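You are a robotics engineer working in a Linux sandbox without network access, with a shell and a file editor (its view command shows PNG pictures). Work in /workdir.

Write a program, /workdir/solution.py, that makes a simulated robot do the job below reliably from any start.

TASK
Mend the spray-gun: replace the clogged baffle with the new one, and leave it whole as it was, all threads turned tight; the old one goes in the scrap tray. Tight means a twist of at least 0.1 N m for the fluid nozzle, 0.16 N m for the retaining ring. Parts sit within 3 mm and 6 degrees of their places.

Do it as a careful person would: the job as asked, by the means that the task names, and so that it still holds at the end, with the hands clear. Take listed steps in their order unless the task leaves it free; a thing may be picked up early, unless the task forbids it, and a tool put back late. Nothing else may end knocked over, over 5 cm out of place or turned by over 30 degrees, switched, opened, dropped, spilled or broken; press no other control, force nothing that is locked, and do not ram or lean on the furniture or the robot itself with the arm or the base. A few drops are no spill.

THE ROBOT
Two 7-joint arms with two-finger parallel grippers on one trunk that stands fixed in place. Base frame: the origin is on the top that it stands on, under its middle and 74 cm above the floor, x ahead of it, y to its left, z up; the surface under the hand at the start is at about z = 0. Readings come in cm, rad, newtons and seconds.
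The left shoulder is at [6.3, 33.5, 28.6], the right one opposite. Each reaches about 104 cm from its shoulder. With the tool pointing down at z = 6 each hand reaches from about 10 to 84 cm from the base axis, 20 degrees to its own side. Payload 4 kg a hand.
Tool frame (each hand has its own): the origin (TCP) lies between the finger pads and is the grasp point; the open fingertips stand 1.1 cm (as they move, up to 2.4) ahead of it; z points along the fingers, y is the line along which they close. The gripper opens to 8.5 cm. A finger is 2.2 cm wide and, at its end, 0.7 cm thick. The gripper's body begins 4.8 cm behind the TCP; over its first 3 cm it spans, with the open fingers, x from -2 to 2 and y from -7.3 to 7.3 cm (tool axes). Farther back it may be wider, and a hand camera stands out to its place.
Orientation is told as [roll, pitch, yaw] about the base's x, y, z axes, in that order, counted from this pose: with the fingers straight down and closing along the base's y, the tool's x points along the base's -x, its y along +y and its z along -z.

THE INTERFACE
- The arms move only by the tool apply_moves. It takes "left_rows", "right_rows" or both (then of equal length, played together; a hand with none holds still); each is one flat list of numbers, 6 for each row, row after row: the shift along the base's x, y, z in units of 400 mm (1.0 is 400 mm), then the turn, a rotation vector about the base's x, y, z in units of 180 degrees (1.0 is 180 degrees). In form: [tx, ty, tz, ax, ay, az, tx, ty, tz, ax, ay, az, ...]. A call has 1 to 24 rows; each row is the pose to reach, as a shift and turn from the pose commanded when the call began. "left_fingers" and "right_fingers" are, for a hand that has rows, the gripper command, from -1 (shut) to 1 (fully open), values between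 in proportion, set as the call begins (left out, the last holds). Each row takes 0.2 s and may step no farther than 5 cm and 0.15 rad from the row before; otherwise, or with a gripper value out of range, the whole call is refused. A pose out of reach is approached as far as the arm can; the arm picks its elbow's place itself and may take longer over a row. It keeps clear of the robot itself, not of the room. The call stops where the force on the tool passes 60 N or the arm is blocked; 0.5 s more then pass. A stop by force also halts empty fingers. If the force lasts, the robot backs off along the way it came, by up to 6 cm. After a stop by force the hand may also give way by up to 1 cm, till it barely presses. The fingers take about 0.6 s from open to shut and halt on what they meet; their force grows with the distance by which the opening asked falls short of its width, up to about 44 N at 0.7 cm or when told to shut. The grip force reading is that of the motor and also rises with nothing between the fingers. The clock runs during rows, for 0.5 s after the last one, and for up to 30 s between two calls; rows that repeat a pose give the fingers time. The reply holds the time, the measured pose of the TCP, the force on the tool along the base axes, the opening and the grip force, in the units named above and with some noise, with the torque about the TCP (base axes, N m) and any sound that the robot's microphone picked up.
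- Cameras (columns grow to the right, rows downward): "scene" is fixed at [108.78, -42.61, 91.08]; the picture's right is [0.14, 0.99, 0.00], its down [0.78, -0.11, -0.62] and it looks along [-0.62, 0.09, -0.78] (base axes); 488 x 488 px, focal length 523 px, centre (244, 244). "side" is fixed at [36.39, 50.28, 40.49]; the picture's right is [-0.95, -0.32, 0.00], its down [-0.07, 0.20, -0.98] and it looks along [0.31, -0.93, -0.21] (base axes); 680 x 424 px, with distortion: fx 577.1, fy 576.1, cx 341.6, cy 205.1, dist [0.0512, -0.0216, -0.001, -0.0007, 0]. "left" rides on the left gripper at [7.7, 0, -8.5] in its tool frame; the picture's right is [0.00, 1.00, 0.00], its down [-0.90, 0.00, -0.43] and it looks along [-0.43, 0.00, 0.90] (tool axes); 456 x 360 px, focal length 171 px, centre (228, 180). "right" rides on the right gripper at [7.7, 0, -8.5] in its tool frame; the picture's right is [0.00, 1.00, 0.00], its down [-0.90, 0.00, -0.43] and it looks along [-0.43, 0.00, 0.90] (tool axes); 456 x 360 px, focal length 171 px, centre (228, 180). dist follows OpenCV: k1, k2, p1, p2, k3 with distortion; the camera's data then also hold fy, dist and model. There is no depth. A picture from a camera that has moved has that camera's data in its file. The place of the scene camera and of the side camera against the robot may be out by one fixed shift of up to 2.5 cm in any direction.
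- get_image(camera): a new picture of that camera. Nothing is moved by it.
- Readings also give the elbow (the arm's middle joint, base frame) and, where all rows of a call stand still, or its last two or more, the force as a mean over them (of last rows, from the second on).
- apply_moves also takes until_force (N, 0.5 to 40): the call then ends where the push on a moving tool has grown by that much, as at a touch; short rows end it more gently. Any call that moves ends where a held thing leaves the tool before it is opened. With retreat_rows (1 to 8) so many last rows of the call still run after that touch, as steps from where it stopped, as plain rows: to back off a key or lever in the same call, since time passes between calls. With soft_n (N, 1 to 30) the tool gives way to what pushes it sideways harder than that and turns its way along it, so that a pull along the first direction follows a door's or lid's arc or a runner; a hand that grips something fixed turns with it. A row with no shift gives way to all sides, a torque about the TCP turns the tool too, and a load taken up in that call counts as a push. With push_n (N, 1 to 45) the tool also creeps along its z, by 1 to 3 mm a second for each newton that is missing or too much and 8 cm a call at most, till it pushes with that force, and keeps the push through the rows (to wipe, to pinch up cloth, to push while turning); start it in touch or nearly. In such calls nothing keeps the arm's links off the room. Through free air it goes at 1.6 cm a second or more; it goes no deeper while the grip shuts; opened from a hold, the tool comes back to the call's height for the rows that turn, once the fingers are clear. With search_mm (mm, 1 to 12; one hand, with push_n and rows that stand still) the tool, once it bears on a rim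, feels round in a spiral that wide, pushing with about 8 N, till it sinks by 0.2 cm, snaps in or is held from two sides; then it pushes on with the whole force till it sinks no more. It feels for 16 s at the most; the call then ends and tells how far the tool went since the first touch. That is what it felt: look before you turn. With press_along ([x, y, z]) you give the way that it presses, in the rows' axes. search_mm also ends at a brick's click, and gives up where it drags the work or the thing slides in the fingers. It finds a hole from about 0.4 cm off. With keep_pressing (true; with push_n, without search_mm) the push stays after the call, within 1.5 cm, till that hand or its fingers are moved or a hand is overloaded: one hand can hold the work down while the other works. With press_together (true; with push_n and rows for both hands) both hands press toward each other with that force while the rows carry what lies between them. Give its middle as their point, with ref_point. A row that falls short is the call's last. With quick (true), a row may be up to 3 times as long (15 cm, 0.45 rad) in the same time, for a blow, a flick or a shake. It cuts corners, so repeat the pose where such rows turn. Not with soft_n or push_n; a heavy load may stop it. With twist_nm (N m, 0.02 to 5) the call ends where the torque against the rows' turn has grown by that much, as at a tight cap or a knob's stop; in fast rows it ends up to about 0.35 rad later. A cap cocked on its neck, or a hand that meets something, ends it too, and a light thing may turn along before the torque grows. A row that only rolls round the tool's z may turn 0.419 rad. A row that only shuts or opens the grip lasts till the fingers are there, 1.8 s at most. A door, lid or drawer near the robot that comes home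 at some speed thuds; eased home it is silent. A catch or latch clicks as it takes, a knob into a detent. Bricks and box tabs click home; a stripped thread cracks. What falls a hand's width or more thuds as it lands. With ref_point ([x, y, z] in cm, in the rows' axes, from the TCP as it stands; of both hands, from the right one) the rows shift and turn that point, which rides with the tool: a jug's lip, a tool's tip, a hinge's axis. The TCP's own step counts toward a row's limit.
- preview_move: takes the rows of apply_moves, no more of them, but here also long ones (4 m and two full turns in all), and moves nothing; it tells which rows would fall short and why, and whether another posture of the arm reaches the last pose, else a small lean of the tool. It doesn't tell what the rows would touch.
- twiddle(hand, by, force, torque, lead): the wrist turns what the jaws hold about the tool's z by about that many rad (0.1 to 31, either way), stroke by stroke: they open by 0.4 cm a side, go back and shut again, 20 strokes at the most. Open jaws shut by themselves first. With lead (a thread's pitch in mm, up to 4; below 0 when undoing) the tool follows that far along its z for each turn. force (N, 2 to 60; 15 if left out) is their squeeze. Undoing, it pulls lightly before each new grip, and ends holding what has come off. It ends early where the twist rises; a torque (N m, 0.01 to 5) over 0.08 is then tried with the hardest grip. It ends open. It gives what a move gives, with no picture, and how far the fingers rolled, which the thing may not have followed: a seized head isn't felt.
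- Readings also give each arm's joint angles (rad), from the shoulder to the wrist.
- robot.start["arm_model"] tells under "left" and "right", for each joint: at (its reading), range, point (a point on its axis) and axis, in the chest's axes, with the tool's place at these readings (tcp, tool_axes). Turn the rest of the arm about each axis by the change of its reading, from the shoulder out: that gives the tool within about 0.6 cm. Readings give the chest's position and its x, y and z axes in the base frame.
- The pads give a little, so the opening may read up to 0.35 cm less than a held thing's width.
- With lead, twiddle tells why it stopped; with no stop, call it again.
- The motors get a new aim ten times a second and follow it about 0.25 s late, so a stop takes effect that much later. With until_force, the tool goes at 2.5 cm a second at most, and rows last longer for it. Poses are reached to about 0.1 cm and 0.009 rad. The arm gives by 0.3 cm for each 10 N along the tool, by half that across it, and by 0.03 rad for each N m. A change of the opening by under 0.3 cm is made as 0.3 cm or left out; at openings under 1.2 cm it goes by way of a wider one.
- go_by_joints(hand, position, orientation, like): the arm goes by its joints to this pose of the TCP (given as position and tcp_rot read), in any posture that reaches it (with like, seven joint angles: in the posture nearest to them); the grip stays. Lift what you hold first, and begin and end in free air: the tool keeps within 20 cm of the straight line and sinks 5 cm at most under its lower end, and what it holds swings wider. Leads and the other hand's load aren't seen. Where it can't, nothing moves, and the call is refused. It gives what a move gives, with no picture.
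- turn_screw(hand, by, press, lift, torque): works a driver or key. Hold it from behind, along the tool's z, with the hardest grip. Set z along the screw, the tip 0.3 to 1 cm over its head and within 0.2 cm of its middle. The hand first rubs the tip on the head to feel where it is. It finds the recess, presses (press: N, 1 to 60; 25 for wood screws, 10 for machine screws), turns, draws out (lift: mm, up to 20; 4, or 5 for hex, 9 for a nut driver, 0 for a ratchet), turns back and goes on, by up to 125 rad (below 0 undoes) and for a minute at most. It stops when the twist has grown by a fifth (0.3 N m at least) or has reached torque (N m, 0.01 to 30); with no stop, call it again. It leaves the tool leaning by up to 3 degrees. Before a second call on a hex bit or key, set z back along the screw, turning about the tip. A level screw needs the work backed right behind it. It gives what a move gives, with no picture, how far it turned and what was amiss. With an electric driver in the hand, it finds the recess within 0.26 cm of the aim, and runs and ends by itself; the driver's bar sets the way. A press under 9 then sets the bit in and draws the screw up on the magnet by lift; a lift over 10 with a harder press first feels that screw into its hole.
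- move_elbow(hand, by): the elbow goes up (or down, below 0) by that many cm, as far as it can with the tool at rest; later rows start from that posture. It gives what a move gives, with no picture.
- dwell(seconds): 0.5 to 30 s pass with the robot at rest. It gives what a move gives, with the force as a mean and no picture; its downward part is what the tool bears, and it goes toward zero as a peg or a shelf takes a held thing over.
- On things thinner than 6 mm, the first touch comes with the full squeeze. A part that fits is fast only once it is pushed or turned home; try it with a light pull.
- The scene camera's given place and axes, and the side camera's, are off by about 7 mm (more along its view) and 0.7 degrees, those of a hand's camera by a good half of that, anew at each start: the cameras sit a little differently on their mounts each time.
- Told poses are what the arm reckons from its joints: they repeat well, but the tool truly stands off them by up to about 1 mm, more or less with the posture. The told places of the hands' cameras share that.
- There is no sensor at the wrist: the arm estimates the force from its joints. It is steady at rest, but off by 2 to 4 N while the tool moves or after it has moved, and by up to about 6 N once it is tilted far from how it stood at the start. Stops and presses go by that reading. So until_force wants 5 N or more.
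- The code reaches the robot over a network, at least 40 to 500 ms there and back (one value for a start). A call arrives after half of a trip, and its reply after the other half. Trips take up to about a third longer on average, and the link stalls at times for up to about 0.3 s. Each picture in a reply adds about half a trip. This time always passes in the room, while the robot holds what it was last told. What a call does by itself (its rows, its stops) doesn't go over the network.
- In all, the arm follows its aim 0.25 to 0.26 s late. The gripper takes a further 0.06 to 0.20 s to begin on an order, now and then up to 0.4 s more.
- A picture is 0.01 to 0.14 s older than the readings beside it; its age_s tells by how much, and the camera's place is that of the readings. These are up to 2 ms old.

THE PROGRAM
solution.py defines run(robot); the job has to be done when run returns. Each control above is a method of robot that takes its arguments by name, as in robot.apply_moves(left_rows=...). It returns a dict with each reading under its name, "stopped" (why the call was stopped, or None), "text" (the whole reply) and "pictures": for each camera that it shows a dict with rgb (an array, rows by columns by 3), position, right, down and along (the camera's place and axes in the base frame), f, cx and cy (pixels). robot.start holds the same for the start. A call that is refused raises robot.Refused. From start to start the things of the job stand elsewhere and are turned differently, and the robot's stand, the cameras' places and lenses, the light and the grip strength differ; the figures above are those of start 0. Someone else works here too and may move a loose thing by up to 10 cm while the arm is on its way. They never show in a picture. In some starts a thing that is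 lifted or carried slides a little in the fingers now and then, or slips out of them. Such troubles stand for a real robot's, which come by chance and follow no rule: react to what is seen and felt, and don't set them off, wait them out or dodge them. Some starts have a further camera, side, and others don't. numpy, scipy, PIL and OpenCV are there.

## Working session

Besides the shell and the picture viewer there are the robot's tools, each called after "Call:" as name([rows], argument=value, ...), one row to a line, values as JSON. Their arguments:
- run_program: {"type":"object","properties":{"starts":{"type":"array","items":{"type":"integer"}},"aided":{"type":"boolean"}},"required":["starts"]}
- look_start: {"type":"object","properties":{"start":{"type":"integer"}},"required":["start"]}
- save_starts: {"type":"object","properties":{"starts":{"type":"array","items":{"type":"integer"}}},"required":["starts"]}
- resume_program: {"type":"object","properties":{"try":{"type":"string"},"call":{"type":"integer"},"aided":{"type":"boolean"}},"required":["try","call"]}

Start 0 reads:
time_s: 0.0
left_position: [45.95, -0.85, 37.6]
left_tcp_rot: [0.0, 0.0, 0.002]
left_contact_force: [0.0, 0.0, 0.0]
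left_moment: [0.0, 0.0, 0.0]
left_finger_gap: 8.53
left_grip_force: 0.0
left_joint angles: [0.578, 0.543, -0.262, 0.922, 0.134, 1.691, 2.354]
left_elbow: [24.4, 21.7, 64.7]
right_position: [31.09, -33.83, 45.3]
right_tcp_rot: [0.002, 0.003, 0.004]
right_contact_force: [0.0, 0.0, 0.0]
right_moment: [0.0, 0.0, 0.0]
right_finger_gap: 8.53
right_grip_force: 0.1
right_joint angles: [-1.374, -0.264, -0.918, 1.492, -0.215, 1.808, -2.716]
right_elbow: [3.0, -21.88, 69.11]
chest position: [-0.02, 0.0, 28.57]
chest axes: [[1.0, 0.0004, 0.0], [-0.0004, 1.0, 0.0], [0.0, 0.0, 1.0]]
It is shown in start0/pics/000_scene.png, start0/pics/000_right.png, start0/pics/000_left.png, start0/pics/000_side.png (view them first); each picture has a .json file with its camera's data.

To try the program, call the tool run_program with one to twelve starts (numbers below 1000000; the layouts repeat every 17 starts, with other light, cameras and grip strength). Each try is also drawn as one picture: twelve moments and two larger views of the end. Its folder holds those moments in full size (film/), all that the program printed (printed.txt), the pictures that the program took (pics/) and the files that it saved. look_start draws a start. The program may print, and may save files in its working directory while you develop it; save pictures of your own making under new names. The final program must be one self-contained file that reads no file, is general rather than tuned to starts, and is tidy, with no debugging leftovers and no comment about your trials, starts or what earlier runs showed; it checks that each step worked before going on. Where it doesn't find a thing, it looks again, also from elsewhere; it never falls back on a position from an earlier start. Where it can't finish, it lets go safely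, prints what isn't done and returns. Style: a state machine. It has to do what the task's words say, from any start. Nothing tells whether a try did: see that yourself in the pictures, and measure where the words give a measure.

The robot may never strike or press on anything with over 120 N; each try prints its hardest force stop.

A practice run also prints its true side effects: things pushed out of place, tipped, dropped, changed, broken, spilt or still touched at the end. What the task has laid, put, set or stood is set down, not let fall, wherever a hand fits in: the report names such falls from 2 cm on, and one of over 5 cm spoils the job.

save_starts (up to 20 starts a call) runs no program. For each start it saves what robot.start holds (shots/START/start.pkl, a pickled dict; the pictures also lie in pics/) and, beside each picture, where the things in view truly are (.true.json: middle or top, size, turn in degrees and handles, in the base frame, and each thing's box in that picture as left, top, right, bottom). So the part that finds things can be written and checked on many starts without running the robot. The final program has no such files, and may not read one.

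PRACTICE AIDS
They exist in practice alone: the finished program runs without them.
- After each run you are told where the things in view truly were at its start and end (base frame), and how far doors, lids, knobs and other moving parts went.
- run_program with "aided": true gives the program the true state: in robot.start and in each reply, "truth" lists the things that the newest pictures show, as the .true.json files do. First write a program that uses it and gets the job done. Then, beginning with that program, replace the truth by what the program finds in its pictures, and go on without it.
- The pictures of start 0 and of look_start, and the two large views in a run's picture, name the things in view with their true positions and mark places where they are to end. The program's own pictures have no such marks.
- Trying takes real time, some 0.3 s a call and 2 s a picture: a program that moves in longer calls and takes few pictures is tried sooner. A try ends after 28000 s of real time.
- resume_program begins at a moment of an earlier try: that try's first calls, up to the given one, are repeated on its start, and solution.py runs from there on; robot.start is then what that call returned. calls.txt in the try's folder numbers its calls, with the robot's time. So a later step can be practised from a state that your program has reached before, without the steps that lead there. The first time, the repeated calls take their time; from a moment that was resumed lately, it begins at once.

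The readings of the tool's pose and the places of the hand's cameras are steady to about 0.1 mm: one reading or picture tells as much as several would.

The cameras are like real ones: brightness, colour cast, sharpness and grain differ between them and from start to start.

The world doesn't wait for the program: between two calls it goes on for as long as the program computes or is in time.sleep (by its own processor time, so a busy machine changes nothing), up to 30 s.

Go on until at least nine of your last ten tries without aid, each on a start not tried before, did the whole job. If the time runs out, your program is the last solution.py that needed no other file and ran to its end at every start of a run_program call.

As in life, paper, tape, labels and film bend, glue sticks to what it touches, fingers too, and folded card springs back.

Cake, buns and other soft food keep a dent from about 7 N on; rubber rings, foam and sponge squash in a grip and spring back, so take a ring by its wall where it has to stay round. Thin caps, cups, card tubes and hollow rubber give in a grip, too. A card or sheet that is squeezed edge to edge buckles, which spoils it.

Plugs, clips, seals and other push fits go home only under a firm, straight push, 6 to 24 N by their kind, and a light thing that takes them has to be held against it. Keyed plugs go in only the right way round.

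```bash
cd /workdir; ls -laR . | head -50; for f in start0/pics/*.json; do echo $f; cat $f; echo; done; nproc; free -g; python3 -V
```

```text
.:
total 16
drwxr-xr-x  4 agent agent 4096 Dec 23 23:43 .
drwxr-xr-x 22 root  root  4096 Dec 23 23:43 ..
drwxr-xr-x  2 agent agent 4096 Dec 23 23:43 pics
drwxr-xr-x  3 agent agent 4096 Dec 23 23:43 start0

./pics:
total 8
drwxr-xr-x 2 agent agent 4096 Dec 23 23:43 .
drwxr-xr-x 4 agent agent 4096 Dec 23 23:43 ..

./start0:
total 12
drwxr-xr-x 3 agent agent 4096 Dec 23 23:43 .
drwxr-xr-x 4 agent agent 4096 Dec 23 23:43 ..
drwxr-xr-x 2 agent agent 4096 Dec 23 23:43 pics

./start0/pics:
total 1304
drwxr-xr-x 2 agent agent   4096 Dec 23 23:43 .
drwxr-xr-x 3 agent agent   4096 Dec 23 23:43 ..
-rw-r--r-- 1 agent agent    192 Jan  1  1970 000_left.json
-rw-r--r-- 1 agent agent 240050 Jan  1  1970 000_left.png
-rw-r--r-- 1 agent agent    189 Jan  1  1970 000_right.json
-rw-r--r-- 1 agent agent 264888 Jan  1  1970 000_right.png
-rw-r--r-- 1 agent agent    192 Jan  1  1970 000_scene.json
-rw-r--r-- 1 agent agent 422647 Jan  1  1970 000_scene.png
-rw-r--r-- 1 agent agent    275 Jan  1  1970 000_side.json
-rw-r--r-- 1 agent agent 375115 Jan  1  1970 000_side.png
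start0/pics/000_left.json
{"position": [38.29, -0.9, 46.09], "right": [-0.0018, 1.0, -0.0017], "down": [0.9025, 0.0023, 0.4307], "along": [0.4307, -0.0008, -0.9025], "f": 170.9, "cx": 228.0, "cy": 180.0, "age_s": 0.03}
start0/pics/000_right.json
{"position": [23.52, -33.93, 53.7], "right": [-0.0041, 1.0, 0.0], "down": [0.9034, 0.0037, 0.4288], "along": [0.4288, 0.0018, -0.9034], "f": 170.9, "cx": 228.0, "cy": 180.0, "age_s": 0.052}
start0/pics/000_scene.json
{"position": [108.78, -42.61, 91.08], "right": [0.1411, 0.99, 0.0], "down": [0.7751, -0.1105, -0.622], "along": [-0.6158, 0.0878, -0.783], "f": 523.0, "cx": 244.0, "cy": 244.0, "age_s": 0.098}
start0/pics/000_side.json
{"position": [36.39, 50.28, 40.49], "right": [-0.9469, -0.3215, 0.0], "down": [-0.0686, 0.2022, -0.9769], "along": [0.3141, -0.9251, -0.2135], "f": 577.1, "cx": 341.6, "cy": 205.1, "fy": 576.1, "dist": [0.0512, -0.0216, -0.001, -0.0007, 0], "model": "radial", "age_s": 0.073}
2
               total        used        free      shared  buff/cache   available
Mem:               3           0           3           0           0           3
Swap:              0           0           0
Python 3.13.15
```

View /workdir/start0/pics/000_scene.png

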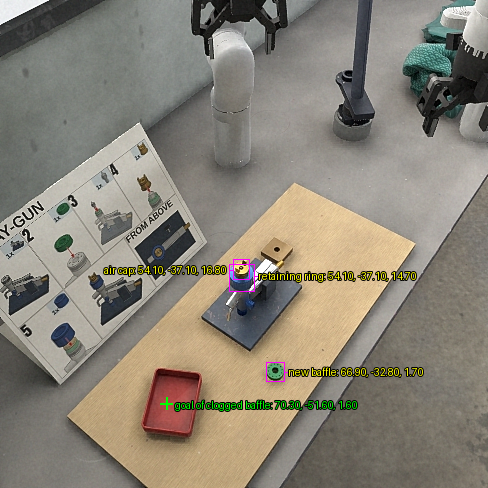

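View /workdir/start0/pics/000_right.png

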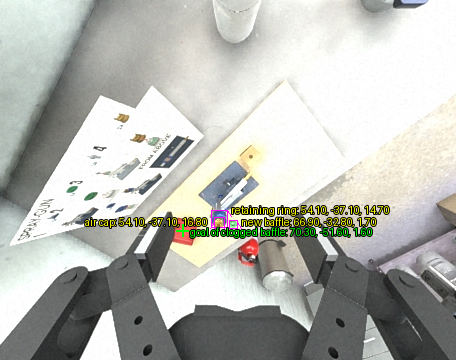

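View /workdir/start0/pics/000_left.png

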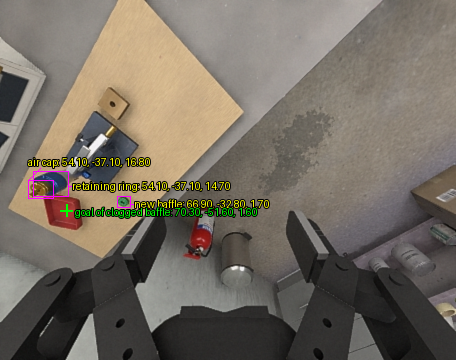

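View /workdir/start0/pics/000_side.png

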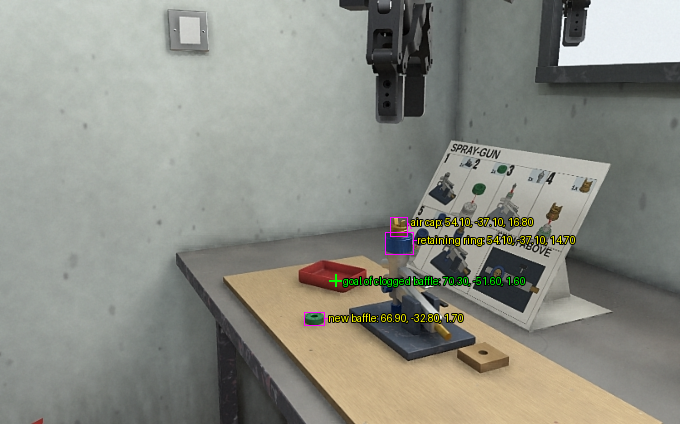

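Call:
save_starts(starts=[0,1,2,3,4,5,6,7,8,9,10,11,12,13,14,15,16])

```text
shots/0: start.pkl, pics/000_scene.true.json, pics/000_right.true.json, pics/000_left.true.json, pics/000_side.true.json
shots/1: start.pkl, pics/000_scene.true.json, pics/000_right.true.json, pics/000_left.true.json, pics/000_side.true.json
shots/2: start.pkl, pics/000_scene.true.json, pics/000_right.true.json, pics/000_left.true.json, pics/000_side.true.json
shots/3: start.pkl, pics/000_scene.true.json, pics/000_right.true.json, pics/000_left.true.json, pics/000_side.true.json
shots/4: start.pkl, pics/000_scene.true.json, pics/000_right.true.json, pics/000_left.true.json, pics/000_side.true.json
shots/5: start.pkl, pics/000_scene.true.json, pics/000_right.true.json, pics/000_left.true.json, pics/000_side.true.json
shots/6: start.pkl, pics/000_scene.true.json, pics/000_right.true.json, pics/000_left.true.json, pics/000_side.true.json
shots/7: start.pkl, pics/000_scene.true.json, pics/000_right.true.json, pics/000_left.true.json, pics/000_side.true.json
shots/8: start.pkl, pics/000_scene.true.json, pics/000_right.true.json, pics/000_left.true.json, pics/000_side.true.json
shots/9: start.pkl, pics/000_scene.true.json, pics/000_right.true.json, pics/000_left.true.json, pics/000_side.true.json
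shots/10: start.pkl, pics/000_scene.true.json, pics/000_right.true.json, pics/000_left.true.json, pics/000_side.true.json
shots/11: start.pkl, pics/000_scene.true.json, pics/000_right.true.json, pics/000_left.true.json, pics/000_side.true.json
shots/12: start.pkl, pics/000_scene.true.json, pics/000_right.true.json, pics/000_left.true.json, pics/000_side.true.json
shots/13: start.pkl, pics/000_scene.true.json, pics/000_right.true.json, pics/000_left.true.json, pics/000_side.true.json
shots/14: start.pkl, pics/000_scene.true.json, pics/000_right.true.json, pics/000_left.true.json, pics/000_side.true.json
shots/15: start.pkl, pics/000_scene.true.json, pics/000_right.true.json, pics/000_left.true.json, pics/000_side.true.json
shots/16: start.pkl, pics/000_scene.true.json, pics/000_right.true.json, pics/000_left.true.json, pics/000_side.true.json
```

```bash
cd /workdir; ls shots/0 shots/0/pics; for f in shots/0/pics/*.true.json; do echo $f; cat $f; echo; done; python3 -c "
import pickle
s=pickle.load(open('shots/0/start.pkl','rb'))
for k,v in s.items():
    if k=='pictures':
        for c,p in v.items(): print(c,{a:(b if a!='rgb' else b.shape) for a,b in p.items()})
    else: print(k,v)
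"; python3 -c "import cv2,scipy,numpy;print(cv2.__version__,scipy.__version__,numpy.__version__)"; pip list 2>/dev/null
```

```text
shots/0:
pics
start.pkl

shots/0/pics:
000_left.json
000_left.png
000_left.true.json
000_right.json
000_right.png
000_right.true.json
000_scene.json
000_scene.png
000_scene.true.json
000_side.json
000_side.png
000_side.true.json
shots/0/pics/000_left.true.json
{"time_s": 0.0, "things": [{"name": "new baffle", "centre": [66.9, -32.8, 1.7], "size": [3.2, 3.2, 1.0], "yaw": -32.0, "tilt": 0, "foot_top_z": [1.2, 2.2], "box": [117, 196, 130, 207]}, {"name": "air cap", "centre": [54.1, -37.1, 16.8], "size": [3.2, 3.2, 3.3], "yaw": 135.0, "tilt": 0, "foot_top_z": [15.2, 18.5], "box": [28, 180, 53, 198]}, {"name": "retaining ring", "centre": [54.1, -37.1, 14.7], "size": [4.4, 4.4, 2.6], "yaw": 135.0, "tilt": 0, "foot_top_z": [13.4, 16.0], "box": [33, 171, 68, 196]}, {"name": "gun scrap", "top": [70.3, -51.6, 1.6], "size": [10.4, 7.9], "yaw": 164.0}]}
shots/0/pics/000_right.true.json
{"time_s": 0.0, "things": [{"name": "new baffle", "centre": [66.9, -32.8, 1.7], "size": [3.2, 3.2, 1.0], "yaw": -32.0, "tilt": 0, "foot_top_z": [1.2, 2.2], "box": [229, 220, 237, 228]}, {"name": "air cap", "centre": [54.1, -37.1, 16.8], "size": [3.2, 3.2, 3.3], "yaw": 135.0, "tilt": 0, "foot_top_z": [15.2, 18.5], "box": [214, 217, 224, 231]}, {"name": "retaining ring", "centre": [54.1, -37.1, 14.7], "size": [4.4, 4.4, 2.6], "yaw": 135.0, "tilt": 0, "foot_top_z": [13.4, 16.0], "box": [211, 210, 227, 227]}, {"name": "gun scrap", "top": [70.3, -51.6, 1.6], "size": [10.4, 7.9], "yaw": 164.0}]}
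shots/0/pics/000_scene.true.json
{"time_s": 0.0, "things": [{"name": "new baffle", "centre": [66.9, -32.8, 1.7], "size": [3.2, 3.2, 1.0], "yaw": -32.0, "tilt": 0, "foot_top_z": [1.2, 2.2], "box": [266, 362, 284, 381]}, {"name": "air cap", "centre": [54.1, -37.1, 16.8], "size": [3.2, 3.2, 3.3], "yaw": 135.0, "tilt": 0, "foot_top_z": [15.2, 18.5], "box": [233, 259, 249, 279]}, {"name": "retaining ring", "centre": [54.1, -37.1, 14.7], "size": [4.4, 4.4, 2.6], "yaw": 135.0, "tilt": 0, "foot_top_z": [13.4, 16.0], "box": [229, 264, 254, 291]}, {"name": "gun scrap", "top": [70.3, -51.6, 1.6], "size": [10.4, 7.9], "yaw": 164.0}]}
shots/0/pics/000_side.true.json
{"time_s": 0.0, "things": [{"name": "new baffle", "centre": [66.9, -32.8, 1.7], "size": [3.2, 3.2, 1.0], "yaw": -32.0, "tilt": 0, "foot_top_z": [1.2, 2.2], "box": [304, 312, 324, 325]}, {"name": "air cap", "centre": [54.1, -37.1, 16.8], "size": [3.2, 3.2, 3.3], "yaw": 135.0, "tilt": 0, "foot_top_z": [15.2, 18.5], "box": [390, 217, 407, 236]}, {"name": "retaining ring", "centre": [54.1, -37.1, 14.7], "size": [4.4, 4.4, 2.6], "yaw": 135.0, "tilt": 0, "foot_top_z": [13.4, 16.0], "box": [385, 232, 413, 254]}, {"name": "gun scrap", "top": [70.3, -51.6, 1.6], "size": [10.4, 7.9], "yaw": 164.0}]}
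stopped None
text time_s: 0.0
left_position: [45.95, -0.85, 37.6]
left_tcp_rot: [0.0, 0.0, 0.002]
left_contact_force: [0.0, 0.0, 0.0]
left_moment: [0.0, 0.0, 0.0]
left_finger_gap: 8.53
left_grip_force: 0.0
left_joint angles: [0.578, 0.543, -0.262, 0.922, 0.134, 1.691, 2.354]
left_elbow: [24.4, 21.7, 64.7]
right_position: [31.09, -33.83, 45.3]
right_tcp_rot: [0.002, 0.003, 0.004]
right_contact_force: [0.0, 0.0, 0.0]
right_moment: [0.0, 0.0, 0.0]
right_finger_gap: 8.53
right_grip_force: 0.1
right_joint angles: [-1.374, -0.264, -0.918, 1.492, -0.215, 1.808, -2.716]
right_elbow: [3.0, -21.88, 69.11]
chest position: [-0.02, 0.0, 28.57]
chest axes: [[1.0, 0.0004, 0.0], [-0.0004, 1.0, 0.0], [0.0, 0.0, 1.0]]
time_s 0.0
left_position [45.95, -0.85, 37.6]
left_tcp_rot [0.0, 0.0, 0.002]
left_contact_force [0.0, 0.0, 0.0]
left_moment [0.0, 0.0, 0.0]
left_finger_gap 8.53
left_grip_force 0.0
left_joint angles [0.578, 0.543, -0.262, 0.922, 0.134, 1.691, 2.354]
left_elbow [24.4, 21.7, 64.7]
right_position [31.09, -33.83, 45.3]
right_tcp_rot [0.002, 0.003, 0.004]
right_contact_force [0.0, 0.0, 0.0]
right_moment [0.0, 0.0, 0.0]
right_finger_gap 8.53
right_grip_force 0.1
right_joint angles [-1.374, -0.264, -0.918, 1.492, -0.215, 1.808, -2.716]
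right_elbow [3.0, -21.88, 69.11]
chest position [-0.02, 0.0, 28.57]
chest axes [[1.0, 0.0004, 0.0], [-0.0004, 1.0, 0.0], [0.0, 0.0, 1.0]]
scene {'position': array([108.78, -42.61,  91.08]), 'right': array([0.1411, 0.99  , 0.    ]), 'down': array([ 0.7751, -0.1105, -0.622 ]), 'along': array([-0.6158,  0.0878, -0.783 ]), 'f': 523.0, 'cx': 244.0, 'cy': 244.0, 'age_s': 0.098, 'rgb': (488, 488, 3)}
right {'position': array([ 23.52, -33.93,  53.7 ]), 'right': array([-0.0041,  1.    ,  0.    ]), 'down': array([0.9034, 0.0037, 0.4288]), 'along': array([ 0.4288,  0.0018, -0.9034]), 'f': 170.9, 'cx': 228.0, 'cy': 180.0, 'age_s': 0.052, 'rgb': (360, 456, 3)}
left {'position': array([38.29, -0.9 , 46.09]), 'right': array([-0.0018,  1.    , -0.0017]), 'down': array([0.9025, 0.0023, 0.4307]), 'along': array([ 4.307e-01, -8.000e-04, -9.025e-01]), 'f': 170.9, 'cx': 228.0, 'cy': 180.0, 'age_s': 0.03, 'rgb': (360, 456, 3)}
side {'position': array([36.39, 50.28, 40.49]), 'right': array([-0.9469, -0.3215,  0.    ]), 'down': array([-0.0686,  0.2022, -0.9769]), 'along': array([ 0.3141, -0.9251, -0.2135]), 'f': 577.1, 'cx': 341.6, 'cy': 205.1, 'fy': 576.1, 'dist': array([ 0.0512, -0.0216, -0.001 , -0.0007,  0.    ]), 'model': 'radial', 'age_s': 0.073, 'rgb': (424, 680, 3)}
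arm_model {'left': {'at': [0.5777, 0.54332, -0.2611, 0.92084, 0.13474, 1.69175, 2.35462], 'range': [[-3.05433, 3.05433], [-2.19911, 2.19911], [-3.05433, 3.05433], [0.03491, 2.53073], [-3.05433, 3.05433], [-2.04204, 2.04204], [-3.05433, 3.05433]], 'point': [[6.0, 33.0, -12.83], [6.29, 33.45, 0.0], [15.75, 28.04, 18.01], [24.41, 21.66, 36.1], [38.57, 6.58, 38.7], [45.99, -0.87, 39.97], [45.97, -0.88, 23.22]], 'axis': [[0.0, 0.0, -1.0], [0.5461, 0.8377, 0.0], [0.4331, -0.2824, 0.856], [0.7127, 0.6886, -0.1335], [0.7013, -0.7026, 0.1203], [0.7078, 0.7065, -0.0002], [-0.0004, 0.0002, -1.0]], 'slides': [False, False, False, False, False, False, False], 'tcp': [45.97, -0.88, 9.02], 'tool_axes': [[-1.0, -0.0007, 0.0004], [-0.0007, 1.0, 0.0002], [-0.0004, 0.0002, -1.0]]}, 'right': {'at': [-1.3741, -0.26354, -0.91787, 1.49313, -0.21502, 1.80903, -2.71626], 'range': [[-3.05433, 3.05433], [-2.19911, 2.19911], [-3.05433, 3.05433], [0.03491, 2.53073], [-3.05433, 3.05433], [-2.04204, 2.04204], [-3.05433, 3.05433]], 'point': [[6.0, -33.0, -12.83], [5.47, -33.11, 0.0], [3.78, -27.85, 20.32], [2.99, -21.92, 40.49], [21.76, -29.69, 45.21], [31.16, -33.9, 47.68], [31.12, -33.85, 30.93]], 'axis': [[0.0, 0.0, 1.0], [0.9807, 0.1954, 0.0], [0.0509, -0.2555, -0.9655], [0.446, 0.8708, -0.2069], [-0.8869, 0.399, -0.2327], [0.4101, 0.912, 0.0005], [0.0028, -0.0018, 1.0]], 'slides': [False, False, False, False, False, False, False], 'tcp': [31.08, -33.82, 16.73], 'tool_axes': [[-1.0, -0.0028, 0.0028], [-0.0028, 1.0, 0.0019], [-0.0028, 0.0018, -1.0]]}}
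4.12.0 1.16.1 2.3.5
```

```bash
cd /workdir; mkdir -p dev view; cat > dev/mont.py <<'E'
import pickle,cv2,numpy as np,sys
for cam in ['scene','side','left','right']:
    ims=[]
    for i in range(17):
        s=pickle.load(open(f'shots/{i}/start.pkl','rb'))
        if cam not in s['pictures']: print('no',cam,i); continue
        im=s['pictures'][cam]['rgb'][:,:,::-1].copy()
        if cam=='scene' : print(i,im.shape,s['pictures'][cam]['f'],s['pictures']['right']['f'],s['pictures']['right']['rgb'].shape)
        im=cv2.resize(im,(488,int(488*im.shape[0]/im.shape[1])))
        cv2.putText(im,str(i),(5,25),0,0.9,(0,0,255),2)
        ims.append(im)
    h=max(i.shape[0] for i in ims)
    ims=[np.pad(i,((0,h-i.shape[0]),(0,0),(0,0))) for i in ims]
    while len(ims)%9: ims.append(ims[0]*0)
    for k in range(len(ims)//9):
        cv2.imwrite(f'view/{cam}{k}.png',np.vstack([np.hstack(ims[k*9+j*3:k*9+j*3+3]) for j in range(3)]))
E
python3 dev/mont.py
```

```text
0 (488, 488, 3) 523.0 170.9 (360, 456, 3)
1 (488, 488, 3) 592.9 170.9 (360, 456, 3)
2 (488, 488, 3) 545.5 170.9 (360, 456, 3)
3 (488, 488, 3) 536.5 170.9 (360, 456, 3)
4 (488, 488, 3) 670.4 170.9 (360, 456, 3)
5 (488, 488, 3) 555.4 170.9 (360, 456, 3)
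6 (488, 488, 3) 550.3 170.9 (360, 456, 3)
7 (488, 488, 3) 581.3 170.9 (360, 456, 3)
8 (488, 488, 3) 513.3 170.9 (360, 456, 3)
9 (488, 488, 3) 548.2 170.9 (360, 456, 3)
10 (488, 488, 3) 553.9 170.9 (360, 456, 3)
11 (488, 488, 3) 540.3 170.9 (360, 456, 3)
12 (488, 488, 3) 597.9 170.9 (360, 456, 3)
13 (488, 488, 3) 482.8 170.9 (360, 456, 3)
14 (488, 488, 3) 641.5 170.9 (360, 456, 3)
15 (488, 488, 3) 548.6 170.9 (360, 456, 3)
16 (488, 488, 3) 476.8 170.9 (360, 456, 3)
```

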